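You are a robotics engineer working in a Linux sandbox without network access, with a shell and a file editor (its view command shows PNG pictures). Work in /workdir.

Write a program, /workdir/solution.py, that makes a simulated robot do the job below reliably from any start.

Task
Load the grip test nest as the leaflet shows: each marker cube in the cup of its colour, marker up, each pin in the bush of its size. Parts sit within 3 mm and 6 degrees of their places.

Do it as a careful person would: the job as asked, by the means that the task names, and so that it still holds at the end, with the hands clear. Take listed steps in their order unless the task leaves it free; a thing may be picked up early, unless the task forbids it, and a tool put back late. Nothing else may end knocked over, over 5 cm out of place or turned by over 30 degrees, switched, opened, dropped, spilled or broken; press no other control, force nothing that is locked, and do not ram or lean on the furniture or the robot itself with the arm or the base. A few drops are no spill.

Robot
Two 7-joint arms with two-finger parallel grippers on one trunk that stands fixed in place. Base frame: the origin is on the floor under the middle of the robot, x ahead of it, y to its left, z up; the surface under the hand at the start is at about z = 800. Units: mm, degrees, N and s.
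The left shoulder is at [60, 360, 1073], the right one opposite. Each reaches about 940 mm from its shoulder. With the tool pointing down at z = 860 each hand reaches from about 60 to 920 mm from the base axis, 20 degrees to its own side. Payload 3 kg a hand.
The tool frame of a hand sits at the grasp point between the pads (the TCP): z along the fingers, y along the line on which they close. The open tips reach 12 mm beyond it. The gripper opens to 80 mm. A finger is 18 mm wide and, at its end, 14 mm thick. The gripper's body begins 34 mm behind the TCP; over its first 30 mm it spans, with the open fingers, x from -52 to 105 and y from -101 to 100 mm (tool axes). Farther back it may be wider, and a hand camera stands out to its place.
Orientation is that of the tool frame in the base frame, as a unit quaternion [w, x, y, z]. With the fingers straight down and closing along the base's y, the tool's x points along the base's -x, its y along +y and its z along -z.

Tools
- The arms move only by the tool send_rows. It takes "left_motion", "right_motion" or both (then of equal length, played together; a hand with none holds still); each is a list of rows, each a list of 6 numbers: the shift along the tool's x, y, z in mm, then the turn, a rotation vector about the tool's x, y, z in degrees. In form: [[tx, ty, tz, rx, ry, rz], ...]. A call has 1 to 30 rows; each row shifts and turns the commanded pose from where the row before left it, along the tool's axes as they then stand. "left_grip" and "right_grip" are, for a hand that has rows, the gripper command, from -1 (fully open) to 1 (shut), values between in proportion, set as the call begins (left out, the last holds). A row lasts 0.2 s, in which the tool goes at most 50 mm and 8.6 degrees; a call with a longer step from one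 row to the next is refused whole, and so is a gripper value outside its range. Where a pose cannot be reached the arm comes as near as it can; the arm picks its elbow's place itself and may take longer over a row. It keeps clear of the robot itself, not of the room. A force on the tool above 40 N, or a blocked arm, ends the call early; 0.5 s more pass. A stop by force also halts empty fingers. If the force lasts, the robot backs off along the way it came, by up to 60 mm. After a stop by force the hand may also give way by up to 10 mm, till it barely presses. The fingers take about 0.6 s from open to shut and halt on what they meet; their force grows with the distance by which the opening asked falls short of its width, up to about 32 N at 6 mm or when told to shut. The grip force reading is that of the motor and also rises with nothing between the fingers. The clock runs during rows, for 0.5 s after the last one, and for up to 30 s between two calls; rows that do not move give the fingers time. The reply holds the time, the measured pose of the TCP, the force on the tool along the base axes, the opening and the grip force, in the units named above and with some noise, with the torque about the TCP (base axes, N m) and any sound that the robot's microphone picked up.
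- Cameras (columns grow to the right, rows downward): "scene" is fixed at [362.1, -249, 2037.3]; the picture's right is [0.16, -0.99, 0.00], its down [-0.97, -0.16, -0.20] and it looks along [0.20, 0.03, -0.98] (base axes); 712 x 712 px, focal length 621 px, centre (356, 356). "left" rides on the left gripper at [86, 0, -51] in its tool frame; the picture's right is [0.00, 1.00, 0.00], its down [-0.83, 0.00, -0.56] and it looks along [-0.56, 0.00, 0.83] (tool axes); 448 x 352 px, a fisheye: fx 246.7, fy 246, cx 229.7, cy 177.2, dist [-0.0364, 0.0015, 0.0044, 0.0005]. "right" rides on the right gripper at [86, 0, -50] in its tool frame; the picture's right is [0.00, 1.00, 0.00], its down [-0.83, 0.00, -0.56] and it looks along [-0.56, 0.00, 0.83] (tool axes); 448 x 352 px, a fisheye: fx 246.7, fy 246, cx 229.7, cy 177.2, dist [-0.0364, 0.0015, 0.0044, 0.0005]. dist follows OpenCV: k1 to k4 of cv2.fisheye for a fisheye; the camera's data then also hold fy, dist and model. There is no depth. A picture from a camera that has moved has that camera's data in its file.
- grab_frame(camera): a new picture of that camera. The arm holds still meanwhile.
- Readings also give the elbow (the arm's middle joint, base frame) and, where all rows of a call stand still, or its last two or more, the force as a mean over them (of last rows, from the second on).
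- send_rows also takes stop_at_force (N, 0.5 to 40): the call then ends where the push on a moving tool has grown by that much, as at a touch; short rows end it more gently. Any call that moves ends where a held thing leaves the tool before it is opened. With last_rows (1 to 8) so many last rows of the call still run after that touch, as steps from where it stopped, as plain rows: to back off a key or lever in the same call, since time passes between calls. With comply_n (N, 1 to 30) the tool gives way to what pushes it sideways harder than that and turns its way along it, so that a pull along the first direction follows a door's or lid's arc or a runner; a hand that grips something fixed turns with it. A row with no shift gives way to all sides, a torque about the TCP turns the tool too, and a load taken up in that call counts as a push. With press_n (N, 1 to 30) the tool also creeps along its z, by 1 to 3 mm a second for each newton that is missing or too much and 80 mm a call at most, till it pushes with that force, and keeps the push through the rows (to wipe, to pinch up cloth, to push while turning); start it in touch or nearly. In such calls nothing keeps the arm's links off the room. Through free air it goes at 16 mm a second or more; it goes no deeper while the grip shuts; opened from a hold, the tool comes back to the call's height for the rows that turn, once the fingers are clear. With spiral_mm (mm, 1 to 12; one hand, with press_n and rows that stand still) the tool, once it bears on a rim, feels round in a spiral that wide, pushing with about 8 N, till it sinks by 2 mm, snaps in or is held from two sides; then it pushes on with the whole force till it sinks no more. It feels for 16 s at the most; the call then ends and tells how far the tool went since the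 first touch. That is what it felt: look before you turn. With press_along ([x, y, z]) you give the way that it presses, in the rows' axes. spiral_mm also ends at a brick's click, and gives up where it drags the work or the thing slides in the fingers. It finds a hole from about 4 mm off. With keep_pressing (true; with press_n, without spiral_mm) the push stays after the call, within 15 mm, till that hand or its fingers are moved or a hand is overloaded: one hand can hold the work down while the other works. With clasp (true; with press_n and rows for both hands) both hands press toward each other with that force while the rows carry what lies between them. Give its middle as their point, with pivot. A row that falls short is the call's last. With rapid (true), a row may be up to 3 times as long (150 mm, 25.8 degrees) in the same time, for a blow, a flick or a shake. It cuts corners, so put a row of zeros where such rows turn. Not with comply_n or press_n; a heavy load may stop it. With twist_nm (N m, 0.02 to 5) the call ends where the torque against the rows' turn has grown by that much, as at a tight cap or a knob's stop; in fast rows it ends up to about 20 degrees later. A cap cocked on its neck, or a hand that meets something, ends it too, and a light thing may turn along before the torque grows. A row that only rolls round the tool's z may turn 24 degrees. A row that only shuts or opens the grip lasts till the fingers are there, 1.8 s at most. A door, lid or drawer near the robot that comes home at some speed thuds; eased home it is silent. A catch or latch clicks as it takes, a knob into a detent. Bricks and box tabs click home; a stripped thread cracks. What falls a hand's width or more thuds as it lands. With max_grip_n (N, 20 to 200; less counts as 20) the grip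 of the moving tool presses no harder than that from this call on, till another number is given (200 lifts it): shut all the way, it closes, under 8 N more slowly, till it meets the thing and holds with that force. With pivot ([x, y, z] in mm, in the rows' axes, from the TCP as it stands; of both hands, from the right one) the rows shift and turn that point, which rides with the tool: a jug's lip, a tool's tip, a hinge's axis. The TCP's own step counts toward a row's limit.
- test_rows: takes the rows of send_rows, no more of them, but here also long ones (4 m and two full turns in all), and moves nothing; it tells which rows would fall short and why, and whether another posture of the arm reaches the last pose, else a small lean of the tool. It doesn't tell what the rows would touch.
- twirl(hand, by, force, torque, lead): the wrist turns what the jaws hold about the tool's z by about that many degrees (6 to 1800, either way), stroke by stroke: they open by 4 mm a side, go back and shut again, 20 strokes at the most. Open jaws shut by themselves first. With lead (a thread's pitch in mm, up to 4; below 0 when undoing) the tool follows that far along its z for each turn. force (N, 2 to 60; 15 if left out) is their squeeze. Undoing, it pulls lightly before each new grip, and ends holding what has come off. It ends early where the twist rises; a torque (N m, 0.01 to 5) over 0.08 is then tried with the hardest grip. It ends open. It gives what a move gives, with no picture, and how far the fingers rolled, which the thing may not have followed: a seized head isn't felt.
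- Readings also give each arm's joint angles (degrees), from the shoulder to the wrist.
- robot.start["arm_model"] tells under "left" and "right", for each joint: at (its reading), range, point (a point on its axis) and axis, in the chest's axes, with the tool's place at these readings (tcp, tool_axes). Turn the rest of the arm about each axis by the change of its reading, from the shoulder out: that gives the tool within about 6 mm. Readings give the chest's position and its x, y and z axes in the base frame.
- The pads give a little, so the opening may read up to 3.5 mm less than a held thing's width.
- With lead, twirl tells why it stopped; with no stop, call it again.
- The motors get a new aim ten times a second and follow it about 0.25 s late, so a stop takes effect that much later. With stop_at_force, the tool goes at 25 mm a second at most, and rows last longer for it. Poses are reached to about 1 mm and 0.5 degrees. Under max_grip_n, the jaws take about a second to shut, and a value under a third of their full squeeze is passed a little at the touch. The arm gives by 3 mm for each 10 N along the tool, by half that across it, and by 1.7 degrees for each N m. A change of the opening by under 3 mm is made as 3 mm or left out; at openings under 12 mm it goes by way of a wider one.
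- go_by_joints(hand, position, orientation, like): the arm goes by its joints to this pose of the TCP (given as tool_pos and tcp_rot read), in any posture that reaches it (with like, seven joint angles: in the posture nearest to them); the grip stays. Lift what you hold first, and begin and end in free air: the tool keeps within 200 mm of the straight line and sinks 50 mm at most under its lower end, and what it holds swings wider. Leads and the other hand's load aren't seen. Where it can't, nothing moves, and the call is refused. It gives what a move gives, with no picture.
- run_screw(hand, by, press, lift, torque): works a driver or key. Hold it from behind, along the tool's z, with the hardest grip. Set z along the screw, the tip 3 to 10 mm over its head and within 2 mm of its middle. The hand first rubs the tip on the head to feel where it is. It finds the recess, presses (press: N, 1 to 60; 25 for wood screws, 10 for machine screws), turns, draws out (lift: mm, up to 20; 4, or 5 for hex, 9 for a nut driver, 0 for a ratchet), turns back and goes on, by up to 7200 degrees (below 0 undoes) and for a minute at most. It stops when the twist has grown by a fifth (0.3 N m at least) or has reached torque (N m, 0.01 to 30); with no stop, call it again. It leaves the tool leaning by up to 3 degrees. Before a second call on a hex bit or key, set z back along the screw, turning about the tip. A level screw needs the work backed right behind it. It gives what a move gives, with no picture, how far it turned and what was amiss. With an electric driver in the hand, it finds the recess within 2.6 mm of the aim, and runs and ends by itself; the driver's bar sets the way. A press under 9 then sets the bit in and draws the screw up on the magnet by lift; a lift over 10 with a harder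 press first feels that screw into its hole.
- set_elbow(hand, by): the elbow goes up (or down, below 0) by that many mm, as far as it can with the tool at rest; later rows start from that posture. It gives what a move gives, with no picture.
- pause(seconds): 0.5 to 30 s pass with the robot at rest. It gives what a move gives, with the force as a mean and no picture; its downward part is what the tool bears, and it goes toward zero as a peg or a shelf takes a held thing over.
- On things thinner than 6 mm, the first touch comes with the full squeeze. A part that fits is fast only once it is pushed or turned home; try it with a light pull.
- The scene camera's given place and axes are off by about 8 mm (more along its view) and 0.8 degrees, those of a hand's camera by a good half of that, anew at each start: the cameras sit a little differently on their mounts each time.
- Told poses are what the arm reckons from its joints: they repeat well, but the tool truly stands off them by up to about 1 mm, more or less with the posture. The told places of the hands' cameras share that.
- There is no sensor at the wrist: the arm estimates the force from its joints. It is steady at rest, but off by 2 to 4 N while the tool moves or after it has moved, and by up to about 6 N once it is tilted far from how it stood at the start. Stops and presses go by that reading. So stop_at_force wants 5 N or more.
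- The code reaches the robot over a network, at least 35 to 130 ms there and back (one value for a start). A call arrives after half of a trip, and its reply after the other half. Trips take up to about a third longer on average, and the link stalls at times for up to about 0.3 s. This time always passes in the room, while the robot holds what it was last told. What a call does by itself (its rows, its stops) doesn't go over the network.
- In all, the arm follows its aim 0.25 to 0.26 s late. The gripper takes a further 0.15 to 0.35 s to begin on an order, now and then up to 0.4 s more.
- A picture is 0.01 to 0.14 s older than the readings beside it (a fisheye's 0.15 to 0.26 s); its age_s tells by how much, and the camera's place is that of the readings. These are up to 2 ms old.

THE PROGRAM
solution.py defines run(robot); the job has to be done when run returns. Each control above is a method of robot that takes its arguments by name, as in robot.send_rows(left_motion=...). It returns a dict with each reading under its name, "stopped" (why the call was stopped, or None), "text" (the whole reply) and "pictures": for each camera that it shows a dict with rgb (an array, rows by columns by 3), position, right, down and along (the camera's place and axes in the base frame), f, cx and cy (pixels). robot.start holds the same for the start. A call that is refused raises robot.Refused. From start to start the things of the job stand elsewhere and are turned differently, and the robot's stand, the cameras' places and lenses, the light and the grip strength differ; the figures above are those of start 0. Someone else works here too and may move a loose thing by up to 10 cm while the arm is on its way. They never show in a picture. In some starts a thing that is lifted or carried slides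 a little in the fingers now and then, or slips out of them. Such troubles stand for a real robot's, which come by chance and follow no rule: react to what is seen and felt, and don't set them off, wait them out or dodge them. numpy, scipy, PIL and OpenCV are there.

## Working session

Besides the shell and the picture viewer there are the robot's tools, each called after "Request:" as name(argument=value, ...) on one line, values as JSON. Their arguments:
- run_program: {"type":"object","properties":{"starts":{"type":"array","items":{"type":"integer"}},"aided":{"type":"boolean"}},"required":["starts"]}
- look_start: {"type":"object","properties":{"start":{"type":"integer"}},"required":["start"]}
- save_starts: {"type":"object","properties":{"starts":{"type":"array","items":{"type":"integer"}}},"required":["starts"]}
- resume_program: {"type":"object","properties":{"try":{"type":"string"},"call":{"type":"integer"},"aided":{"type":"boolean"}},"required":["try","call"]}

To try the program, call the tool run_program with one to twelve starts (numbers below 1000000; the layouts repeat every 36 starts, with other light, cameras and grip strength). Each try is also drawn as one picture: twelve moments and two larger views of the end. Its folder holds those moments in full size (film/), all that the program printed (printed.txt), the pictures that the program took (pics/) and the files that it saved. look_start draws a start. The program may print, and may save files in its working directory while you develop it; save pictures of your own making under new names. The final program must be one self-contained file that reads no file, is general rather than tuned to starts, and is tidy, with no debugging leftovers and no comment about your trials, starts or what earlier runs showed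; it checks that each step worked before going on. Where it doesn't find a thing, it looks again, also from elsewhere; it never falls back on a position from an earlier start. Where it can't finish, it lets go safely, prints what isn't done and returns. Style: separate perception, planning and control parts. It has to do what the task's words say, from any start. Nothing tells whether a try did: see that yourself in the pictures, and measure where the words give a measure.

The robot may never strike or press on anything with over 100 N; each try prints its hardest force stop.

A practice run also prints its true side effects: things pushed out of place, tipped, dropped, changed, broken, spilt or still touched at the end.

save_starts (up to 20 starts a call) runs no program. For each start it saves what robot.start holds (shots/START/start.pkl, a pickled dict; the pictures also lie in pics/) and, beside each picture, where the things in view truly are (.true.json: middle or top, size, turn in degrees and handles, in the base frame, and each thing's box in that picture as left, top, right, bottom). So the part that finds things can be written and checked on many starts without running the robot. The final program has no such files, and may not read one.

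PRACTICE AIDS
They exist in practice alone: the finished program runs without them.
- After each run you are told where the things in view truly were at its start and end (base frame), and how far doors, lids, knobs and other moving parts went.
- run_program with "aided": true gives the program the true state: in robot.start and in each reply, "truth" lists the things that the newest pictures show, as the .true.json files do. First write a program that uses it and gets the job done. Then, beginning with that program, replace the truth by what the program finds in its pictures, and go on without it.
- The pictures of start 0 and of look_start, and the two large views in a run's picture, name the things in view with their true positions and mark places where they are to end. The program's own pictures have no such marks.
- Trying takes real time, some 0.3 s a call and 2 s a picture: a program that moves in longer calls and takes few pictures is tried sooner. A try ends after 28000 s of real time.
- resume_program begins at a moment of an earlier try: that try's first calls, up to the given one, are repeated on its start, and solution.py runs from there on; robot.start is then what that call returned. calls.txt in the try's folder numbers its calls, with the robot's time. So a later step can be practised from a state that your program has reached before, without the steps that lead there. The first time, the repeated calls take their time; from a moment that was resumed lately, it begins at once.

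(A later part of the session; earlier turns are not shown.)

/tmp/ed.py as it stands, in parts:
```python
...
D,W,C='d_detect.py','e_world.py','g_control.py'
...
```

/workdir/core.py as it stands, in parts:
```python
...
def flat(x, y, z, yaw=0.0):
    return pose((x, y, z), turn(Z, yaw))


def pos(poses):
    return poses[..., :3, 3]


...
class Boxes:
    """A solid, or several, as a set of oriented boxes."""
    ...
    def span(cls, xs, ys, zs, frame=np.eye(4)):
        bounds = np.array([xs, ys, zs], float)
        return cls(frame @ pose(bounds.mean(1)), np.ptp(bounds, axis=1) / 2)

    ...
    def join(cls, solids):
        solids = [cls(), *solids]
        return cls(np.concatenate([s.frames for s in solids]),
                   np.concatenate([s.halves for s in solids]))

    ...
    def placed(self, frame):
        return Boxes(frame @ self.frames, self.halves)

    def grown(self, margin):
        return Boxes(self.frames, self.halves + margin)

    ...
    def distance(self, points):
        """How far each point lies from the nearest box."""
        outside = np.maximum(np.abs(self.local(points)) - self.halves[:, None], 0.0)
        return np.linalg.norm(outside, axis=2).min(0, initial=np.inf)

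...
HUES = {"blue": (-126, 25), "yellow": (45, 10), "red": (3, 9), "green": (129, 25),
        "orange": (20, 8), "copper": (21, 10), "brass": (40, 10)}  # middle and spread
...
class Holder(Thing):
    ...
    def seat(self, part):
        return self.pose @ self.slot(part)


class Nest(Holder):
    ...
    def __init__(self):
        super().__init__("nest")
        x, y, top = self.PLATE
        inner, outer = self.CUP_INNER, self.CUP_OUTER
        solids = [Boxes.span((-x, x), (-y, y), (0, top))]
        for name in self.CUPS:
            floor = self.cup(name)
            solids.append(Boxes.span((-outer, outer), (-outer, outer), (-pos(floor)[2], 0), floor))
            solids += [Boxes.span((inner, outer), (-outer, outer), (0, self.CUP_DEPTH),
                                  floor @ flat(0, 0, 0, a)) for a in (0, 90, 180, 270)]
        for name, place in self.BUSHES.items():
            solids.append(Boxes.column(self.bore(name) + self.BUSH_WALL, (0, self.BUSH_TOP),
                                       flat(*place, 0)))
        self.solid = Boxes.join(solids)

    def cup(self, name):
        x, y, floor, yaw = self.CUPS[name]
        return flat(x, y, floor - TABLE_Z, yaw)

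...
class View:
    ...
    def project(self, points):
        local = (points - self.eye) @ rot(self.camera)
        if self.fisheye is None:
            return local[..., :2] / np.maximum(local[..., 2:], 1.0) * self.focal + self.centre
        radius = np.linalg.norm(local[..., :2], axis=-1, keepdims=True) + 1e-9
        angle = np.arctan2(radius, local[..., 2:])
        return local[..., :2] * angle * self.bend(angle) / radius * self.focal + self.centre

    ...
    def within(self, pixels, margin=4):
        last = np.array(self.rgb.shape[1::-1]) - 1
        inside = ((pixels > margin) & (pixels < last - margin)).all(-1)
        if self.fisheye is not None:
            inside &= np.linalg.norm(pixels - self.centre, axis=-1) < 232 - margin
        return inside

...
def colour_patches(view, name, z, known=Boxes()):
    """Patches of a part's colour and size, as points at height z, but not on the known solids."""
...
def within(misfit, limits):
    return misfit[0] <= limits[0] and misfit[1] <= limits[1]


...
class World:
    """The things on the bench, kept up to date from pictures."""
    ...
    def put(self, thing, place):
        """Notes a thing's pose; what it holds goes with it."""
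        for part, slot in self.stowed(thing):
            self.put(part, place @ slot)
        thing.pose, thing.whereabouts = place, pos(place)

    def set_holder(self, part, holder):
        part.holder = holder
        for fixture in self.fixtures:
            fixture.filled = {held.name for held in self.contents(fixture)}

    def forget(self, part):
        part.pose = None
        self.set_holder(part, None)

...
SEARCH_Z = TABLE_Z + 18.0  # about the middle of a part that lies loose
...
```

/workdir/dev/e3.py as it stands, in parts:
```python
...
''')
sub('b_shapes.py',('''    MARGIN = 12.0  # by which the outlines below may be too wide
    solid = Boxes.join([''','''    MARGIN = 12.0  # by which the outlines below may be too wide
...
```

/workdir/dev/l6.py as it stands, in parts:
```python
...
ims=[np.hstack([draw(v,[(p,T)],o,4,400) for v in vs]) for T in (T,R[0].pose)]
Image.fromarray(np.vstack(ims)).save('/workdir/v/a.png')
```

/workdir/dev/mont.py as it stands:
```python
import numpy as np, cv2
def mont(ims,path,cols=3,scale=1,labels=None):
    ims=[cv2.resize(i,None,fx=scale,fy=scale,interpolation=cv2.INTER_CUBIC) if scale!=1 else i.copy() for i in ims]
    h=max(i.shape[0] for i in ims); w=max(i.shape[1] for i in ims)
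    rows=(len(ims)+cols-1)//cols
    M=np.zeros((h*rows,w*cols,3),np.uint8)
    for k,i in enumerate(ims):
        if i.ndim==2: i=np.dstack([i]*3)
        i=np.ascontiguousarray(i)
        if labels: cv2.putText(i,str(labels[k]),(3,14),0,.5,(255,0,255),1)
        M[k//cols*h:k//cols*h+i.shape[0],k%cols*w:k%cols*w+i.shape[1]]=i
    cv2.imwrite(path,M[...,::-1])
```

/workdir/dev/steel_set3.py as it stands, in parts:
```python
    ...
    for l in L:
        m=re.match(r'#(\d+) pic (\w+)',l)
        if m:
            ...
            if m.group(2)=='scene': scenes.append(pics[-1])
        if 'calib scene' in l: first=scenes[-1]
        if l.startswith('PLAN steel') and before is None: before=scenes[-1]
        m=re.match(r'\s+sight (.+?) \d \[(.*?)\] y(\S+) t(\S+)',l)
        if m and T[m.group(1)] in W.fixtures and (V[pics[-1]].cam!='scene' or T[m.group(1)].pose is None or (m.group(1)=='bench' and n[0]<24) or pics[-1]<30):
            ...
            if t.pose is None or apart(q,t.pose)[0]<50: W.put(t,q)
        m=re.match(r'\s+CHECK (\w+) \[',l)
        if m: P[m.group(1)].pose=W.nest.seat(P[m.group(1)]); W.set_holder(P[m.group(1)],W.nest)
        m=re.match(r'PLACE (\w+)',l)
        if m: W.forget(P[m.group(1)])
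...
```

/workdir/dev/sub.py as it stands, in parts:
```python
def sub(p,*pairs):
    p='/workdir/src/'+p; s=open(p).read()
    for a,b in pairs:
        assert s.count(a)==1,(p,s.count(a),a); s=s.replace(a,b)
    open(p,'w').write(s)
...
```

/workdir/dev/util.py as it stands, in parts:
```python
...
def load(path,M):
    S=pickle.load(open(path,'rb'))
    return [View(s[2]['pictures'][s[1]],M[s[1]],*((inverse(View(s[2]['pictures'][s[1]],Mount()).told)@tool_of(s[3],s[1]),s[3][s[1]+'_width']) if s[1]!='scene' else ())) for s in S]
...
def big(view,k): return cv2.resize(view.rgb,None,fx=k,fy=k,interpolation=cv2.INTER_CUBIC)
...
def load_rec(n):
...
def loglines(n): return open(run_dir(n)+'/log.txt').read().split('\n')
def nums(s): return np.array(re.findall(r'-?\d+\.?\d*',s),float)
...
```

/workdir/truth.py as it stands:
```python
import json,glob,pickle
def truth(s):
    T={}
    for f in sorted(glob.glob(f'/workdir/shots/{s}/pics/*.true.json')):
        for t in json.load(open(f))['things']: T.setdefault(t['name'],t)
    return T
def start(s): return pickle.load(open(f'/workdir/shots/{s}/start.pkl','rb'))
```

Request:
run_program(starts=[131,135,136,120,121,122])

```text
start 131: the program ran to its end; ended at 1910 s after 1039 calls; force stops 0; side effects: none; picture: runs/031_start131/film.png
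truly, at the start (base frame, mm): grip test nest middle [695.0, -364.0, 827.0], turned -99.0 degrees; blue marker cube middle [757.0, -845.0, 819.0], turned -93.0 degrees; green marker cube middle [726.0, -93.0, 827.0], turned -80.0 degrees; orange marker cube middle [791.0, -82.0, 827.0], turned -80.0 degrees; red marker cube middle [715.0, -28.0, 827.0], turned -81.0 degrees; yellow marker cube middle [780.0, -17.0, 827.0], turned -81.0 degrees; copper pin middle [792.0, 149.0, 836.0], turned -106.0 degrees; steel pin middle [804.0, 189.0, 836.0], turned -106.0 degrees; brass pin middle [816.0, 230.0, 836.0], turned -106.0 degrees; chequered calibration board middle [605.0, 185.0, 807.0], turned -86.0 degrees; parts scale tare button middle [564.0, 335.0, 819.0], slid to -0.0 (shut 0.0, open 2.0); blank sheet middle [692.0, -378.0, 800.0], its own corners [[543.0, -273.0, 800.0], [543.0, -483.0, 800.0], [840.0, -483.0, 800.0], [840.0, -273.0, 800.0]], 100% lying open; parts scale middle [650.0, 390.0, 809.0], turned -90.0 degrees; pin block middle [804.0, 189.0, 815.0], turned -106.0 degrees; cube rack middle [759.0, -87.0, 811.0], turned -80.0 degrees
truly, at the end (base frame, mm): grip test nest middle [696.0, -356.0, 827.0], turned -97.0 degrees; blue marker cube middle [670.0, -353.0, 861.0], turned -52.0 degrees; green marker cube middle [617.0, -286.0, 831.0], turned -82.0 degrees; orange marker cube middle [604.0, -406.0, 831.0], turned -127.0 degrees; red marker cube middle [724.0, -421.0, 845.0], turned -97.0 degrees; yellow marker cube middle [738.0, -299.0, 845.0], turned -67.0 degrees; copper pin middle [735.0, -354.0, 819.0], turned 129.0 degrees; steel pin middle [797.0, -368.0, 838.0], turned 147.0 degrees; brass pin middle [790.0, -428.0, 838.0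], turned -24.0 degrees
truly, parts that move: parts scale tare button slides from 0 (shut) to 2 (open) mm: -0 at the start, -0 to -0 on the way, -0 at the end; console power switch turns from -12 (shut) to 12 (open) degrees: 12 at the start, 12 to 12 on the way, 12 at the end; clear button slides from 0 (shut) to 3 (open) mm: -0 at the start, -0 to -0 on the way, -0 at the end; calibrate button slides from 0 (shut) to 3 (open) mm: -0 at the start, -0 to -0 on the way, -0 at the end; scan button slides from 0 (shut) to 3 (open) mm: -0 at the start, -0 to -0 on the way, -0 at the end; red stop button slides from 0 (shut) to 8 (open) mm: 0 at the start, 0 to 0 on the way, 0 at the end; clamp wheel turns from 0 (shut) to 360 (open) degrees: 350 at the start, 350 to 350 on the way, 350 at the end; camera dial turns from -45 (shut) to 45 (open) degrees: -45 at the start, -45 to -45 on the way, -45 at the end
blue: it slipped out of the fingers
green: it slipped out of the fingers
orange: it slipped out of the fingers
brass: it slipped out of the fingers
brass: it slipped out of the fingers
brass: it slipped out of the fingers
brass: it slipped out of the fingers
blue: the way is out of the right arm's reach
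blue: the way is out of the right arm's reach
yellow: it slipped out of the fingers
copper: the fingers did not close on it squarely
copper: it was not found
copper: it was not found
brass: the way is out of the right arm's reach
brass: it slipped out of the fingers
Not done. Not in the nest: copper.

start 135: the program ran to its end; ended at 1131 s after 541 calls; force stops 0; side effects: none; picture: runs/031_start135/film.png
truly, at the start (base frame, mm): grip test nest middle [656.0, -321.0, 827.0], turned -83.0 degrees; blue marker cube middle [707.0, -795.0, 819.0], turned -93.0 degrees; green marker cube middle [651.0, 20.0, 827.0], turned -125.0 degrees; orange marker cube middle [705.0, -18.0, 827.0], turned -125.0 degrees; red marker cube middle [689.0, 74.0, 827.0], turned -126.0 degrees; yellow marker cube middle [743.0, 36.0, 827.0], turned -126.0 degrees; copper pin middle [774.0, 232.0, 836.0], turned -109.0 degrees; steel pin middle [788.0, 271.0, 836.0], turned -109.0 degrees; brass pin middle [802.0, 311.0, 836.0], turned -109.0 degrees; chequered calibration board middle [555.0, 235.0, 807.0], turned -86.0 degrees; parts scale tare button middle [514.0, 385.0, 819.0], slid to -0.0 (shut 0.0, open 2.0); parts scale middle [600.0, 440.0, 809.0], turned -90.0 degrees; blank sheet middle [642.0, -328.0, 800.0], its own corners [[494.0, -223.0, 800.0], [493.0, -433.0, 800.0], [790.0, -433.0, 800.0], [790.0, -223.0, 800.0]], 100% lying open; cube rack middle [678.0, 1.0, 811.0], turned -125.0 degrees; pin block middle [788.0, 271.0, 815.0], turned -109.0 degrees; red stop button middle [885.0, 145.0, 870.0], slid to 0.0 (shut 0.0, open 8.0)
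truly, at the end (base frame, mm): grip test nest middle [657.0, -321.0, 827.0], turned -83.0 degrees; blue marker cube middle [630.0, -325.0, 861.0], turned -38.0 degrees; green marker cube middle [563.0, -272.0, 831.0], turned -68.0 degrees; orange marker cube middle [577.0, -392.0, 831.0], turned -113.0 degrees; red marker cube middle [698.0, -379.0, 845.0], turned -83.0 degrees; yellow marker cube middle [684.0, -256.0, 845.0], turned -53.0 degrees; copper pin middle [751.0, -250.0, 838.0], turned -128.0 degrees; steel pin middle [759.0, -310.0, 838.0], turned 76.0 degrees; brass pin middle [766.0, -369.0, 838.0], turned 143.0 degrees
truly, parts that move: parts scale tare button slides from 0 (shut) to 2 (open) mm: -0 at the start, -0 to -0 on the way, -0 at the end; red stop button slides from 0 (shut) to 8 (open) mm: 0 at the start, 0 to 0 on the way, 0 at the end; clamp wheel turns from 0 (shut) to 360 (open) degrees: 350 at the start, 350 to 350 on the way, 350 at the end; console power switch turns from -12 (shut) to 12 (open) degrees: 12 at the start, 12 to 12 on the way, 12 at the end; clear button slides from 0 (shut) to 3 (open) mm: -0 at the start, -0 to -0 on the way, -0 at the end; calibrate button slides from 0 (shut) to 3 (open) mm: -0 at the start, -0 to -0 on the way, -0 at the end; scan button slides from 0 (shut) to 3 (open) mm: -0 at the start, -0 to -0 on the way, -0 at the end; camera dial turns from -45 (shut) to 45 (open) degrees: -45 at the start, -45 to -45 on the way, -45 at the end
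steel: it slipped out of the fingers
steel: it slipped out of the fingers
All parts are in the nest.

start 136: the program ran to its end; ended at 648 s after 348 calls; force stops 0; side effects: none; picture: runs/031_start136/film.png
truly, at the start (base frame, mm): grip test nest middle [644.0, -294.0, 827.0], turned -104.0 degrees; blue marker cube middle [707.0, -745.0, 819.0], turned -93.0 degrees; green marker cube middle [572.0, 66.0, 827.0], turned -87.0 degrees; orange marker cube middle [638.0, 70.0, 827.0], turned -87.0 degrees; red marker cube middle [568.0, 132.0, 827.0], turned -88.0 degrees; yellow marker cube middle [634.0, 136.0, 827.0], turned -88.0 degrees; copper pin middle [748.0, 233.0, 836.0], turned -71.0 degrees; steel pin middle [734.0, 273.0, 836.0], turned -71.0 degrees; brass pin middle [720.0, 313.0, 836.0], turned -71.0 degrees; chequered calibration board middle [555.0, 285.0, 807.0], turned -86.0 degrees; pin block middle [734.0, 273.0, 815.0], turned -71.0 degrees; cube rack middle [605.0, 68.0, 811.0], turned -87.0 degrees; blank sheet middle [642.0, -278.0, 800.0], its own corners [[494.0, -173.0, 800.0], [494.0, -383.0, 800.0], [790.0, -383.0, 800.0], [790.0, -173.0, 800.0]], 100% lying open; parts scale tare button middle [514.0, 435.0, 819.0], slid to -0.0 (shut 0.0, open 2.0); red stop button middle [885.0, 195.0, 870.0], slid to 0.0 (shut 0.0, open 8.0); parts scale middle [600.0, 490.0, 809.0], turned -90.0 degrees
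truly, at the end (base frame, mm): grip test nest middle [644.0, -287.0, 827.0], turned -103.0 degrees; blue marker cube middle [619.0, -281.0, 861.0], turned -59.0 degrees; green marker cube middle [573.0, -208.0, 831.0], turned -88.0 degrees; orange marker cube middle [545.0, -327.0, 831.0], turned -133.0 degrees; red marker cube middle [665.0, -354.0, 845.0], turned -103.0 degrees; yellow marker cube middle [691.0, -236.0, 845.0], turned -73.0 degrees; copper pin middle [758.0, -253.0, 838.0], turned -132.0 degrees; steel pin middle [743.0, -311.0, 838.0], turned 21.0 degrees; brass pin middle [729.0, -369.0, 838.0], turned 179.0 degrees; parts scale tare button middle [514.0, 435.0, 819.0], slid to -0.0 (shut 0.0, open 2.0); parts scale middle [600.0, 490.0, 809.0], turned -90.0 degrees
truly, parts that move: parts scale tare button slides from 0 (shut) to 2 (open) mm: -0 at the start, -0 to -0 on the way, -0 at the end; red stop button slides from 0 (shut) to 8 (open) mm: 0 at the start, 0 to 0 on the way, 0 at the end; console power switch turns from -12 (shut) to 12 (open) degrees: 12 at the start, 12 to 12 on the way, 12 at the end; scan button slides from 0 (shut) to 3 (open) mm: -0 at the start, -0 to -0 on the way, -0 at the end; calibrate button slides from 0 (shut) to 3 (open) mm: -0 at the start, -0 to -0 on the way, -0 at the end; clear button slides from 0 (shut) to 3 (open) mm: -0 at the start, -0 to -0 on the way, -0 at the end; clamp wheel turns from 0 (shut) to 360 (open) degrees: 350 at the start, 350 to 350 on the way, 350 at the end; camera dial turns from -45 (shut) to 45 (open) degrees: -45 at the start, -45 to -45 on the way, -45 at the end
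red: it slipped out of the fingers
green: it did not come to rest at the height of its place
steel: it slipped out of the fingers
brass: the right arm fell short of its aim
All parts are in the nest.

start 120: the program ran to its end; ended at 460 s after 246 calls; force stops 0; side effects: none; picture: runs/031_start120/film.png
truly, at the start (base frame, mm): grip test nest middle [628.0, -393.0, 827.0], turned -109.0 degrees; blue marker cube middle [707.0, -845.0, 819.0], turned -93.0 degrees; green marker cube middle [609.0, -59.0, 827.0], turned -88.0 degrees; orange marker cube middle [675.0, -57.0, 827.0], turned -88.0 degrees; red marker cube middle [606.0, 7.0, 827.0], turned -89.0 degrees; yellow marker cube middle [672.0, 9.0, 827.0], turned -89.0 degrees; copper pin middle [732.0, 145.0, 836.0], turned -112.0 degrees; steel pin middle [747.0, 184.0, 836.0], turned -112.0 degrees; brass pin middle [763.0, 223.0, 836.0], turned -112.0 degrees; blank sheet middle [642.0, -378.0, 800.0], its own corners [[493.0, -273.0, 800.0], [493.0, -483.0, 800.0], [790.0, -483.0, 800.0], [790.0, -273.0, 800.0]], 100% lying open; pin block middle [747.0, 184.0, 815.0], turned -112.0 degrees; chequered calibration board middle [555.0, 185.0, 807.0], turned -86.0 degrees; parts scale tare button middle [514.0, 335.0, 819.0], slid to -0.0 (shut 0.0, open 2.0); red stop button middle [885.0, 95.0, 870.0], slid to 0.0 (shut 0.0, open 8.0); parts scale middle [600.0, 390.0, 809.0], turned -90.0 degrees; cube rack middle [642.0, -58.0, 811.0], turned -88.0 degrees
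truly, at the end (base frame, mm): grip test nest middle [628.0, -393.0, 827.0], turned -109.0 degrees; blue marker cube middle [603.0, -384.0, 861.0], turned -64.0 degrees; green marker cube middle [565.0, -306.0, 831.0], turned -94.0 degrees; orange marker cube middle [525.0, -422.0, 831.0], turned -139.0 degrees; red marker cube middle [640.0, -461.0, 845.0], turned -109.0 degrees; yellow marker cube middle [680.0, -346.0, 845.0], turned -79.0 degrees; copper pin middle [744.0, -369.0, 838.0], turned 160.0 degrees; steel pin middle [724.0, -426.0, 838.0], turned -34.0 degrees; brass pin middle [705.0, -483.0, 838.0], turned 174.0 degrees
truly, parts that move: parts scale tare button slides from 0 (shut) to 2 (open) mm: -0 at the start, -0 to -0 on the way, -0 at the end; red stop button slides from 0 (shut) to 8 (open) mm: 0 at the start, 0 to 0 on the way, 0 at the end; console power switch turns from -12 (shut) to 12 (open) degrees: 12 at the start, 12 to 12 on the way, 12 at the end; calibrate button slides from 0 (shut) to 3 (open) mm: -0 at the start, -0 to -0 on the way, -0 at the end; scan button slides from 0 (shut) to 3 (open) mm: -0 at the start, -0 to -0 on the way, -0 at the end; clear button slides from 0 (shut) to 3 (open) mm: -0 at the start, -0 to -0 on the way, -0 at the end; clamp wheel turns from 0 (shut) to 360 (open) degrees: 350 at the start, 350 to 350 on the way, 350 at the end; camera dial turns from -45 (shut) to 45 (open) degrees: -45 at the start, -45 to -45 on the way, -45 at the end
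green: it slipped out of the fingers
All parts are in the nest.

start 121: the program ran to its end; ended at 528 s after 301 calls; force stops 0; side effects: none; picture: runs/031_start121/film.png
truly, at the start (base frame, mm): grip test nest middle [623.0, -336.0, 827.0], turned -86.0 degrees; blue marker cube middle [707.0, -845.0, 819.0], turned -93.0 degrees; green marker cube middle [586.0, -73.0, 827.0], turned -83.0 degrees; orange marker cube middle [652.0, -65.0, 827.0], turned -83.0 degrees; red marker cube middle [579.0, -7.0, 827.0], turned -84.0 degrees; yellow marker cube middle [644.0, 0.0, 827.0], turned -84.0 degrees; copper pin middle [798.0, 159.0, 836.0], turned -113.0 degrees; steel pin middle [815.0, 198.0, 836.0], turned -113.0 degrees; brass pin middle [831.0, 237.0, 836.0], turned -113.0 degrees; chequered calibration board middle [555.0, 185.0, 807.0], turned -86.0 degrees; blank sheet middle [642.0, -378.0, 800.0], its own corners [[493.0, -273.0, 800.0], [493.0, -483.0, 800.0], [790.0, -483.0, 800.0], [790.0, -273.0, 800.0]], 100% lying open; parts scale tare button middle [514.0, 335.0, 819.0], slid to -0.0 (shut 0.0, open 2.0); cube rack middle [619.0, -69.0, 811.0], turned -83.0 degrees; parts scale middle [600.0, 390.0, 809.0], turned -90.0 degrees; pin block middle [815.0, 198.0, 815.0], turned -113.0 degrees; red stop button middle [885.0, 95.0, 870.0], slid to 0.0 (shut 0.0, open 8.0)
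truly, at the end (base frame, mm): grip test nest middle [625.0, -335.0, 827.0], turned -86.0 degrees; blue marker cube middle [599.0, -337.0, 861.0], turned -41.0 degrees; green marker cube middle [534.0, -280.0, 831.0], turned -71.0 degrees; orange marker cube middle [543.0, -402.0, 831.0], turned -116.0 degrees; red marker cube middle [664.0, -393.0, 845.0], turned -86.0 degrees; yellow marker cube middle [656.0, -272.0, 845.0], turned -56.0 degrees; copper pin middle [723.0, -268.0, 838.0], turned -115.0 degrees; steel pin middle [727.0, -328.0, 838.0], turned -116.0 degrees; brass pin middle [731.0, -388.0, 838.0], turned -173.0 degrees
truly, parts that move: parts scale tare button slides from 0 (shut) to 2 (open) mm: -0 at the start, -0 to -0 on the way, -0 at the end; red stop button slides from 0 (shut) to 8 (open) mm: 0 at the start, 0 to 0 on the way, 0 at the end; console power switch turns from -12 (shut) to 12 (open) degrees: 12 at the start, 12 to 12 on the way, 12 at the end; clear button slides from 0 (shut) to 3 (open) mm: -0 at the start, -0 to -0 on the way, -0 at the end; scan button slides from 0 (shut) to 3 (open) mm: -0 at the start, -0 to -0 on the way, -0 at the end; calibrate button slides from 0 (shut) to 3 (open) mm: -0 at the start, -0 to -0 on the way, -0 at the end; clamp wheel turns from 0 (shut) to 360 (open) degrees: 350 at the start, 350 to 350 on the way, 350 at the end; camera dial turns from -45 (shut) to 45 (open) degrees: -45 at the start, -45 to -45 on the way, -45 at the end
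blue: it slipped out of the fingers
All parts are in the nest.

start 122: the program ran to its end; ended at 450 s after 250 calls; force stops 0; side effects: none; picture: runs/031_start122/film.png
truly, at the start (base frame, mm): grip test nest middle [702.0, -311.0, 827.0], turned -66.0 degrees; blue marker cube middle [757.0, -795.0, 819.0], turned -93.0 degrees; green marker cube middle [659.0, 23.0, 827.0], turned -100.0 degrees; orange marker cube middle [724.0, 11.0, 827.0], turned -100.0 degrees; red marker cube middle [670.0, 88.0, 827.0], turned -101.0 degrees; yellow marker cube middle [735.0, 76.0, 827.0], turned -101.0 degrees; copper pin middle [705.0, 225.0, 836.0], turned -127.0 degrees; steel pin middle [730.0, 259.0, 836.0], turned -127.0 degrees; brass pin middle [755.0, 292.0, 836.0], turned -127.0 degrees; chequered calibration board middle [605.0, 235.0, 807.0], turned -86.0 degrees; pin block middle [730.0, 259.0, 815.0], turned -127.0 degrees; parts scale tare button middle [564.0, 385.0, 819.0], slid to -0.0 (shut 0.0, open 2.0); cube rack middle [691.0, 17.0, 811.0], turned -100.0 degrees; parts scale middle [650.0, 440.0, 809.0], turned -90.0 degrees; red stop button middle [935.0, 145.0, 870.0], slid to 0.0 (shut 0.0, open 8.0); scan button middle [928.0, 90.0, 852.0], slid to -0.0 (shut 0.0, open 3.0)
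truly, at the end (base frame, mm): grip test nest middle [701.0, -311.0, 827.0], turned -66.0 degrees; blue marker cube middle [678.0, -323.0, 861.0], turned -20.0 degrees; green marker cube middle [597.0, -293.0, 831.0], turned -51.0 degrees; orange marker cube middle [648.0, -403.0, 831.0], turned -96.0 degrees; red marker cube middle [759.0, -353.0, 845.0], turned -66.0 degrees; yellow marker cube middle [708.0, -242.0, 845.0], turned -36.0 degrees; copper pin middle [770.0, -214.0, 838.0], turned 129.0 degrees; steel pin middle [795.0, -269.0, 838.0], turned 129.0 degrees; brass pin middle [820.0, -324.0, 838.0], turned 160.0 degrees
truly, parts that move: parts scale tare button slides from 0 (shut) to 2 (open) mm: -0 at the start, -0 to -0 on the way, -0 at the end; red stop button slides from 0 (shut) to 8 (open) mm: 0 at the start, 0 to 0 on the way, 0 at the end; scan button slides from 0 (shut) to 3 (open) mm: -0 at the start, -0 to -0 on the way, -0 at the end; console power switch turns from -12 (shut) to 12 (open) degrees: 12 at the start, 12 to 12 on the way, 12 at the end; clear button slides from 0 (shut) to 3 (open) mm: -0 at the start, -0 to -0 on the way, -0 at the end; calibrate button slides from 0 (shut) to 3 (open) mm: -0 at the start, -0 to -0 on the way, -0 at the end; camera dial turns from -45 (shut) to 45 (open) degrees: -45 at the start, -45 to -45 on the way, -45 at the end
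All parts are in the nest.
```

```bash
cd /workdir/dev; grep -n "DISCOVER\|SETBACK\|PLAN\|PLACE\|lost\|LEADS" ../runs/031_start131/log.txt | sed -e 's/  */ /g' | cut -c1-135 | sed -n '30,220p'
```

```text
431:PLAN brass left cost 10.3 open 29 0.4s
442:PLACE brass seat=False cost 10.0 [ 560. -100. 830.] y-130.1 t0.0
447:SETBACK it slipped out of the fingers
456: LEADS [[584.0, -82.0], [559.0, -99.0], [827.0, 262.0], [732.0, -80.0], [725.0, -24.0], [623.0, -281.0], [790.0, -67.0], [781.0, -1
463: DISCOVER brass [583.74 -82.1 818. ] 3 True [584.57 -73.32 808.92] y-43.1 t90.0 m0.93 None 1.8s
464:PLAN brass left cost 18.8 open 29 0.6s
474:PLACE brass seat=False cost 12.4 [ 560. -100. 830.] y67.9 t0.0
477:SETBACK it slipped out of the fingers
488: LEADS [[494.0, -103.0], [552.0, -97.0], [827.0, 263.0], [364.0, 168.0], [298.0, 208.0], [732.0, -80.0], [725.0, -24.0], [623.0, -2
495: DISCOVER brass [ 493.54 -102.98 818. ] 3 True [493.49 -92.15 807.34] y-93.8 t89.9 m0.96 None 1.5s
496:PLAN brass left cost 21.7 open 29 0.3s
506:PLACE brass seat=False cost 12.4 [ 520. -140. 830.] y6.4 t0.0
514:PLAN brass right cost 0.0 open 29 0.9s
524:PLACE brass seat=True cost 0.0 [ 785.08 -438.1 837.94] y-22.7 t0.0
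526:SETBACK it slipped out of the fingers
534: LEADS [[486.0, -116.0], [520.0, -142.0], [827.0, 262.0], [623.0, -281.0], [305.0, 202.0], [732.0, -80.0], [725.0, -24.0], [682.0, 
541: DISCOVER brass [ 485.67 -116.28 818. ] 3 True [ 488.52 -104.62 807.75] y-139.8 t89.9 m0.96 None 2.1s
542:PLAN brass right cost 20.7 open 29 0.6s
550:PLACE brass seat=False cost 12.3 [ 520. -140. 830.] y-76.0 t0.0
558:PLAN brass right cost 0.2 open 29 0.9s
566:PLACE brass seat=True cost 0.2 [ 785.08 -438.1 837.94] y-82.7 t0.0
568:SETBACK it slipped out of the fingers
582: CHECK blue lost
585: CHECK yellow lost
600: CHECK copper lost
611: LEADS [[684.0, -326.0], [752.0, -347.0], [601.0, -407.0], [620.0, -276.0], [714.0, -444.0], [786.0, -421.0], [802.0, -307.0], [688
620: DISCOVER blue [ 683.59 -325.78 818. ] 3 True [ 669.27 -353.63 860.06] y38.3 t180.0 m0.82 None 4.8s
628: LEADS [[752.0, -347.0], [684.0, -326.0], [802.0, -307.0], [688.0, -212.0], [620.0, -276.0], [786.0, -421.0], [714.0, -444.0], [770
637: DISCOVER yellow [ 751.84 -347.41 818. ] 3 True [ 748.78 -369.32 836.36] y119.4 t84.2 m0.95 None 0.9s
645: LEADS [[801.0, -307.0], [752.0, -347.0], [786.0, -421.0], [684.0, -326.0], [687.0, -212.0], [714.0, -444.0], [620.0, -276.0], [601
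653: DISCOVER copper [ 801.49 -306.6 818. ] 3 False None 13.3s
661: DISCOVER copper [ 751.84 -347.41 818. ] 3 False None 13.2s
669: DISCOVER copper [ 786.08 -421.39 818. ] 3 False None 13.0s
677: DISCOVER copper [ 683.58 -325.8 818. ] 3 False None 13.2s
686: DISCOVER copper [ 687.5 -211.87 818. ] 3 True [ 691.34 -205.93 808.56] y12.1 t89.9 m0.65 None 19.9s
694: LEADS [[620.0, -276.0], [684.0, -326.0], [687.0, -212.0], [752.0, -347.0], [601.0, -407.0], [801.0, -307.0], [714.0, -444.0], [786
702: DISCOVER brass [ 620.26 -276.15 818. ] 3 False None 13.4s
710: DISCOVER brass [ 683.58 -325.74 818. ] 3 False None 14.4s
719: DISCOVER brass [ 687.38 -211.87 818. ] 3 True [ 690.11 -206.21 806.81] y15.8 t96.0 m0.80 None 2.3s
727:PLAN blue right cost 36.2 open 50 1.9s
736:PLACE blue seat=False cost 28.2 [ 560. -120. 819.] y-60.0 t90.0
744:PLAN blue right cost 15.5 open 50 0.9s
751:SETBACK the way is out of the right arm's reach
752:PLAN blue right cost 17.1 open 50 0.6s
759:SETBACK the way is out of the right arm's reach
760:PLAN blue left cost 18.2 open 50 0.8s
771:PLACE blue seat=False cost 12.7 [ 540. -120. 819.] y-80.0 t0.0
780:PLAN blue right cost 0.8 open 50 0.6s
787:PLAN blue right cost 32.6 open 50 1.1s
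792:PLAN blue right cost 14.6 open 50 0.8s
801:PLACE blue seat=True cost 9.3 [ 669.58 -352.78 860.88] y-51.6 t0.0
828:PLAN yellow right cost 55.4 open 43 1.6s
837:SETBACK it slipped out of the fingers
874: LEADS [[779.0, -371.0], [619.0, -408.0], [620.0, -274.0], [750.0, -353.0], [737.0, -300.0], [734.0, -366.0], [729.0, -418.0], [684
883: DISCOVER yellow [ 779.26 -370.93 818. ] 3 True [ 761.01 -377.69 827.11] y29.2 t180.0 m0.77 None 3.1s
884:PLAN yellow right cost 42.0 open 50 1.5s
889:PLAN yellow right cost 28.0 open 50 0.2s
898:PLACE yellow seat=False cost 26.2 [ 560. -120. 819.] y170.0 t90.0
906:PLAN yellow right cost 17.1 open 50 0.7s
915:PLACE yellow seat=False cost 12.6 [ 560. -120. 819.] y-90.0 t0.0
924:PLAN yellow right cost 0.7 open 50 0.5s
933:PLACE yellow seat=True cost 0.5 [ 736.8 -299.99 844.83] y-66.6 t0.0
960:PLAN copper right cost 57.6 open 26 2.7s
969:SETBACK the fingers did not close on it squarely
976: LEADS [[685.0, -208.0], [744.0, -294.0], [622.0, -286.0], [731.0, -82.0], [790.0, -68.0], [725.0, -24.0], [788.0, -385.0], [781.0,
985: DISCOVER copper [ 684.79 -208.17 818. ] 3 False None 10.2s
993: DISCOVER copper [ 743.5 -293.94 818. ] 3 False None 9.4s
1001: DISCOVER copper [ 622.37 -286.35 818. ] 3 False None 7.8s
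1009: DISCOVER copper [731.19 -82.18 818. ] 3 False None 7.5s
1017: DISCOVER copper [790.46 -67.65 818. ] 3 False None 11.3s
1025: DISCOVER copper [724.88 -24.28 818. ] 3 False None 9.3s
1033: DISCOVER copper [ 788.14 -385.33 818. ] 3 False None 11.5s
1041: DISCOVER copper [780.68 -18.74 818. ] 3 False None 8.8s
1078: LEADS [[685.0, -208.0], [728.0, -418.0], [598.0, -413.0], [791.0, 150.0], [799.0, -196.0], [360.0, 170.0], [803.0, -309.0], [285.
1087: DISCOVER copper [ 684.79 -208.05 818. ] 3 False None 12.2s
1095: DISCOVER copper [ 728.06 -418.08 818. ] 3 False None 12.3s
1103: DISCOVER copper [ 597.95 -413.3 818. ] 3 False None 11.0s
1113: DISCOVER copper [791.43 149.8 818. ] 3 False None 8.6s
1123: DISCOVER copper [ 798.56 -196.05 818. ] 3 False None 11.1s
1132: DISCOVER copper [360.46 169.71 818. ] 3 False None 9.5s
1142: DISCOVER copper [ 803.27 -308.81 818. ] 3 False None 8.8s
1151: DISCOVER copper [285.09 212.12 818. ] 3 False None 10.9s
1189:PLAN brass right cost 82.0 open 52 2.7s
1197:PLACE brass seat=False cost 12.4 [ 560. -120. 830.] y109.1 t180.0
1204:SETBACK the way is out of the right arm's reach
1205:PLACE brass seat=False cost 12.4 [ 560. -120. 830.] y-70.9 t180.0
1209:PLACE brass seat=False cost 12.8 [ 560. -120. 830.] y-70.8 t180.0
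1214:SETBACK it slipped out of the fingers
1222: LEADS [[585.0, -127.0], [691.0, -202.0], [743.0, -83.0], [730.0, -15.0], [757.0, -148.0], [806.0, -65.0], [792.0, -4.0], [823.0, 
1229: DISCOVER brass [ 584.62 -127.43 818. ] 3 True [ 585.28 -118.78 807.39] y-92.4 t90.0 m0.97 None 1.7s
1230:PLAN brass left cost 21.3 open 29 0.5s
1240:PLACE brass seat=False cost 12.4 [ 560. -100. 830.] y70.6 t0.0
1249:PLAN brass right cost 0.0 open 29 0.7s
1260:PLACE brass seat=True cost 0.0 [ 789.78 -427.79 837.83] y38.4 t0.0
```

View /workdir/runs/031_start131/film.png

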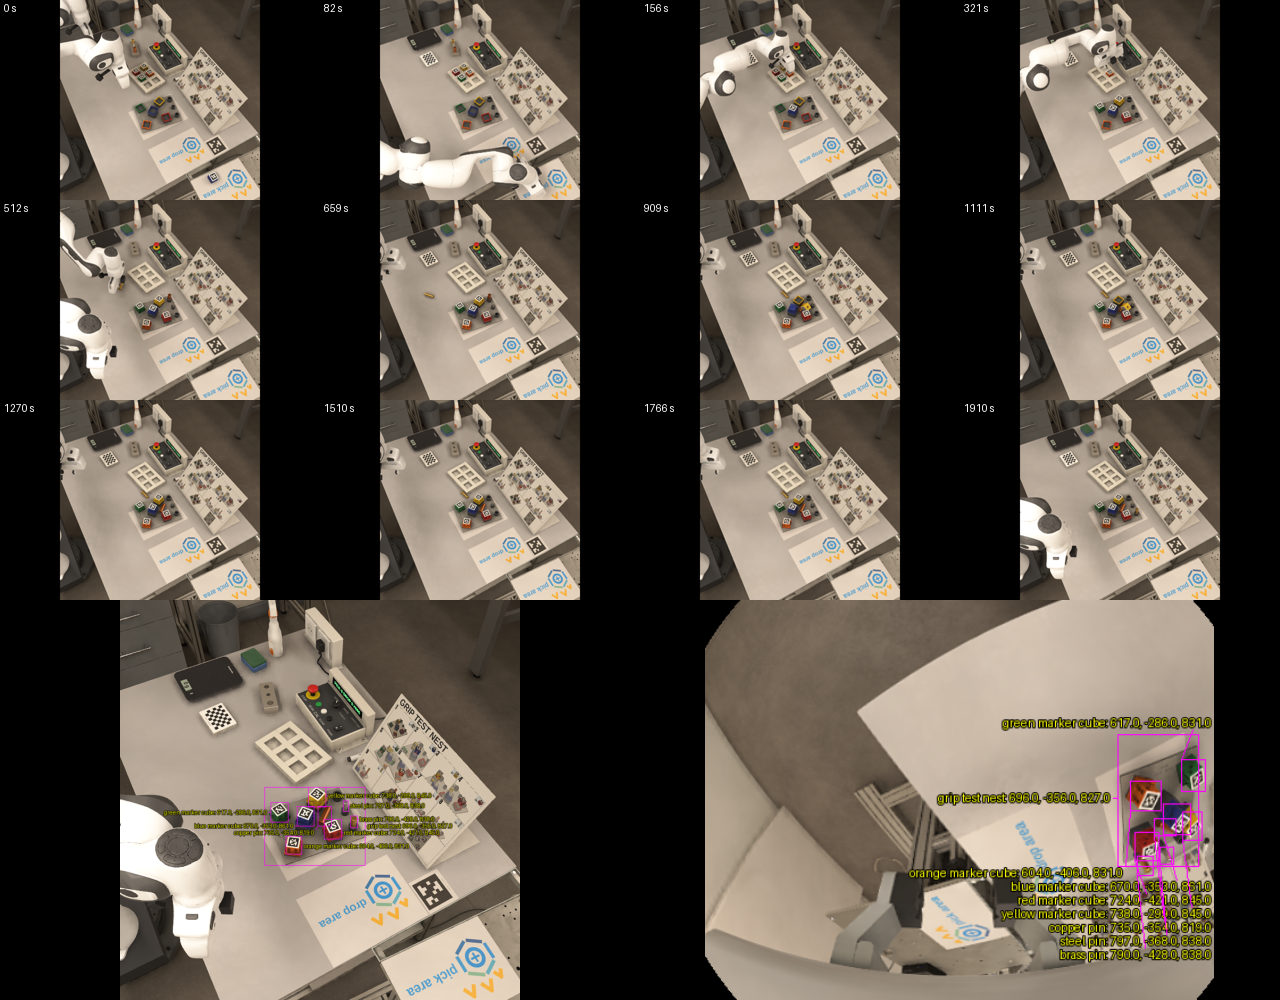

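```bash
cd /workdir/dev; export OMP_NUM_THREADS=1 OPENBLAS_NUM_THREADS=1; sed -n '562,572p' ../runs/031_start131/log.txt | cut -c1-260; grep -n "pic scene" ../runs/031_start131/log.txt | tr '\n' ' '; sed -n '976,1078p' ../runs/031_start131/log.txt | grep pic | tr '\n' ' '
cat > l8.py <<'E'
from util import *
from PIL import Image
V,M=load_rec((31,131))
keep={k:v for k,v in V.items() if k>330}
import copy
def slim(v):
    v=copy.copy(v); v.image=None; v.__dict__.pop('chroma',None); return v
pickle.dump({k:slim(v) for k,v in V.items()},open('/tmp/v131.pkl','wb'))
print([k for k in V if V[k].cam=='scene'])
E
timeout 300 python l8.py
```

```text
#404 709s r 4 [519.4, -139.9, 898.9] [29.1  0.2 -0.1] w 29.2 F [-0.4, -0.8, 2.2] q [ 40  10 -14 135   4  36  -6]   
#405 713s r 18 [519.8, -139.8, 844.2] [29.1  0.2 -0.1] w 29.2 F [-0.3, -0.4, 2.1] q [ 41  17 -14 135   9  28 -10] ['stop_at_force']  
#406 715s r 6 [519.8, -139.8, 844.3] [29.1  0.2 -0.1] w 16.7 F [-0.4, -0.3, 2.2] q [ 41  17 -14 135   9  28 -10] ['right_grip']  
#407 717s r 5 [519.2, -140.3, 880.3] [29.1  0.2 -0.1] w 16.7 F [0.2, -0.7, -2.4] q [ 42  12 -16 136   6  33  -8]   
PLACE brass seat=True cost 0.2 [ 785.08 -438.1   837.94] y-82.7 t0.0
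#409 719s r 19 [647.2, -283.9, 945.5] [25.8  0.4 -0.3] w 0.0 F [-2.1, -0.1, 0.1] q [ 28  17 -21 116   9  48 -24]  stopped in row 10 (right hand): the held thing left the tool 
SETBACK it slipped out of the fingers
#411 722s r 12 [319.4, -100.8, 1120.6] [60.3 -0.2 -0.1] w 0.0 F [-0.3, -0.6, -0.4] q [ 47 -34  -2 144  -1  70 -14]   
#412 724s r 0 [320.5, -100.0, 1120.3] [60.3 -0.1 -0.1] w 0.0 F [-0.4, -1.1, 1.2] q [ 72 -37 -23 144 -14  72  -2] ['hand', 'position', 'orientation', 'like']  
#413 pic scene
   sight bench 1 [ 884.59 -704.1   800.  ] y-89.7 t0.0 m0.92 n72 d [-0.1   0.02  0.    0.   -0.    0.41] 0.0s
4:#6 pic scene 68:#52 pic scene 79:#53 pic scene 97:#65 pic scene 141:#96 pic scene 177:#118 pic scene 212:#139 pic scene 229:#149 pic scene 273:#178 pic scene 290:#188 pic scene 337:#220 pic scene 372:#243 pic scene 426:#285 pic scene 451:#305 pic scene 483:#335 pic scene 529:#377 pic scene 571:#413 pic scene 606:#423 pic scene 623:#436 pic scene 640:#449 pic scene 689:#498 pic scene 722:#529 pic scene 823:#605 pic scene 839:#615 pic scene 869:#625 pic scene 955:#689 pic scene 971:#700 pic scene 1073:#823 pic scene 1184:#963 pic scene 1217:#987 pic scene #703 pic right #706 pic right #709 pic right #712 pic right #715 pic right #718 pic right #721 pic right #724 pic right #727 pic right #730 pic right #733 pic right #736 pic right #739 pic right #742 pic right #745 pic right #748 pic right #751 pic right #754 pic right #757 pic right #760 pic right #763 pic right #766 pic right #769 pic right #772 pic right #775 pic right #778 pic right #781 pic right #787 pic left #792 pic right #797 pic left #802 pic right #807 pic left #812 pic right #817 pic left #823 pic scene [6, 52, 53, 65, 96, 118, 139, 149, 178, 188, 220, 243, 285, 305, 335, 377, 413, 423, 436, 449, 498, 529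, 605, 615, 625, 689, 700, 823, 963, 987]
```

```bash
cd /workdir/dev; export OMP_NUM_THREADS=1 OPENBLAS_NUM_THREADS=1
cat > l9.py <<'E'
from util import *
from PIL import Image
V=pickle.load(open('/tmp/v131.pkl','rb'))
c=np.array([720,-340,830.])
def crop(k,z=4,s=300):
    v=V[k]; im=big(v,z); q=(v.project(c)*z).astype(int); x=int(np.clip(q[0]-s//2,0,im.shape[1]-s)); y=int(np.clip(q[1]-s//2,0,im.shape[0]-s)); im=im[y:y+s,x:x+s].copy(); cv2.putText(im,str(k),(3,14),0,.5,(255,255,255)); return im
ks=[k for k in V if V[k].cam=='right' and k>700 and V[k].within(V[k].project(c),40)][:9]
print(ks)
a=[crop(k,2,400) if 0 else cv2.resize(crop(k,2,300),(300,300)) for k in (377,413,700)]
b=[crop(k,2) for k in ks]
ims=a+b
while len(ims)%4: ims.append(np.zeros_like(ims[0]))
Image.fromarray(np.vstack([np.hstack(ims[i:i+4]) for i in range(0,len(ims),4)])).save('/workdir/v/a.png')
E
timeout 300 python l9.py
```

```text
[703, 706, 712, 715, 718, 721, 724, 727, 730]
```

View /workdir/v/a.png

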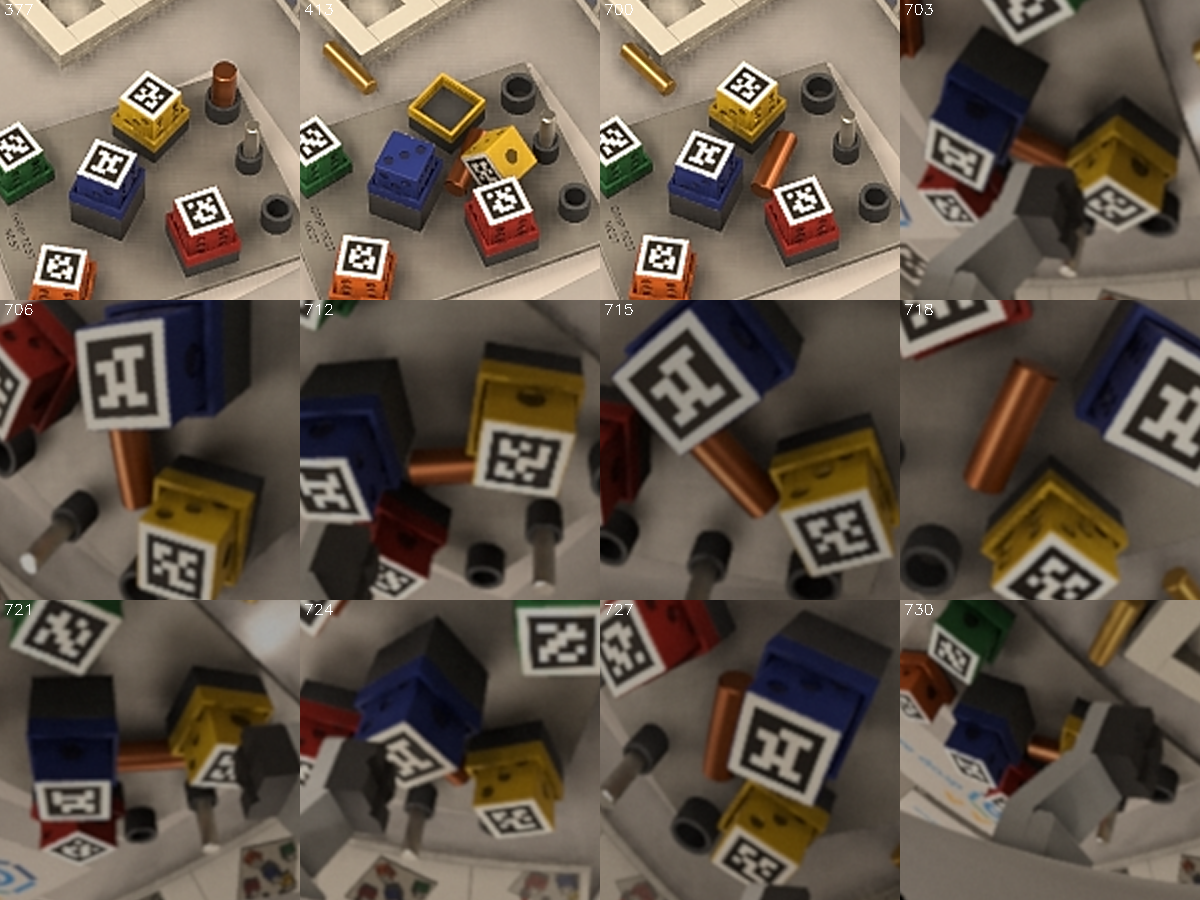

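```bash
cd /workdir/dev; export OMP_NUM_THREADS=1 OPENBLAS_NUM_THREADS=1
cat > e.py <<'E'
from sub import *
sub('b_shapes.py',
('''        solids = [Boxes.span((-x, x), (-y, y), (0, top))]
        for name in self.CUPS:
            floor = self.cup(name)
            solids.append(Boxes.span((-outer, outer), (-outer, outer), (-pos(floor)[2], 0), floor))
            solids += [Boxes.span((inner, outer), (-outer, outer), (0, self.CUP_DEPTH),
                                  floor @ flat(0, 0, 0, a)) for a in (0, 90, 180, 270)]
''','''        floors = [self.cup(name) for name in self.CUPS]
        self.walls = Boxes.join(
            Boxes.span((inner, outer), (-outer, outer), (0, self.CUP_DEPTH), floor @ flat(0, 0, 0, a))
            for floor in floors for a in (0, 90, 180, 270))
        solids = [Boxes.span((-x, x), (-y, y), (0, top)), self.walls]
        solids += [Boxes.span((-outer, outer), (-outer, outer), (-pos(floor)[2], 0), floor)
                   for floor in floors]
'''))
E
python e.py; cd ..; ./build.sh none; awk 'length>100' core.py; cd dev
cat > t_mask.py <<'E'
from util import *
from collections import Counter
for a in sys.argv[1:]:
    n=tuple(map(int,a.split(','))); V,M=load_rec(n); L=loglines(n); W=World(); P={p.name:p for p in W.parts}; T={t.name:t for t in W.fixtures+W.parts}; pics=[]; C=Counter(); cal=False; N=0; todo=None
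    for l in L:
        m=re.match(r'#(\d+) pic (\w+)',l)
        if m:
            pics.append(int(m.group(1))); v=V[pics[-1]]
            if cal and (m.group(2)=='scene' or len(pics)%3==0) and N<40:
                N+=1
                for name in HUES:
                    old=W.solids().grown(4.0); new=(W.solids(W.nest,W.rack,W.block)+W.nest.walls.placed(W.nest.pose)).grown(4.0)
                    A=[q.mean(0) for q in colour_patches(v,name,SEARCH_Z,old)]; B=[q.mean(0) for q in colour_patches(v,name,SEARCH_Z,new)]
                    for b in B:
                        if all(np.linalg.norm(a-b)>20 for a in A):
                            near=min((W.nest,W.rack,W.block),key=lambda h:h.solid.placed(h.pose).distance(b[None])[0]); C[(v.cam=='scene' and 'S' or 'H',name,near.name[:4])]+=1
        cal|='calib scene' in l
        m=re.match(r'\s+sight (.+?) \d \[(.*?)\] y(\S+) t(\S+)',l)
        if m and T[m.group(1)] in W.fixtures and (V[pics[-1]].cam!='scene' or T[m.group(1)].pose is None or pics[-1]<60): W.put(T[m.group(1)],flat(*nums(m.group(2))[:2],800,float(m.group(3))))
        m=re.match(r'\s+CHECK (\w+) \[',l)
        if m: P[m.group(1)].pose=W.nest.seat(P[m.group(1)]); W.set_holder(P[m.group(1)],W.nest)
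        m=re.match(r'PLACE (\w+)',l)
        if m: W.forget(P[m.group(1)])
    print(n,N,' '.join('%s/%s/%s:%d'%(*k,c) for k,c in sorted(C.items())),flush=True); del V
E
(timeout 550 python t_mask.py 31,120 31,121 31,122 > /tmp/o0 2>&1 & timeout 550 python t_mask.py 31,136 29,6 29,20 > /tmp/o1 2>&1; wait); cat /tmp/o0 /tmp/o1 | cut -c1-450
```

```text
            Boxes.span((inner, outer), (-outer, outer), (0, self.CUP_DEPTH), floor @ flat(0, 0, 0, a))
(31, 120) 23 H/blue/nest:2 H/brass/nest:1 H/copper/nest:1 H/green/nest:1 H/green/rack:2 H/orange/nest:1 H/yellow/nest:1 H/yellow/rack:1 S/green/rack:1
(31, 121) 26 H/blue/nest:1 H/copper/nest:1 H/green/nest:1 H/orange/nest:1 H/red/nest:2
(31, 122) 22 H/blue/nest:1 H/brass/nest:1 H/copper/nest:2 H/green/nest:1 H/orange/nest:2 H/red/nest:1 H/yellow/nest:1
(31, 136) 30 H/blue/nest:2 H/brass/nest:2 H/copper/nest:2 H/green/nest:3 H/orange/nest:2 H/red/nest:2 H/yellow/nest:2
(29, 6) 34 H/blue/nest:2 H/brass/nest:1 H/copper/nest:1 H/copper/rack:1 H/green/nest:2 H/orange/nest:1 H/orange/rack:1 H/yellow/nest:1 S/copper/rack:1 S/orange/rack:1
(29, 20) 32 H/brass/nest:1 H/copper/nest:1 H/green/nest:2 H/orange/nest:1 H/red/nest:1 H/yellow/nest:1
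```

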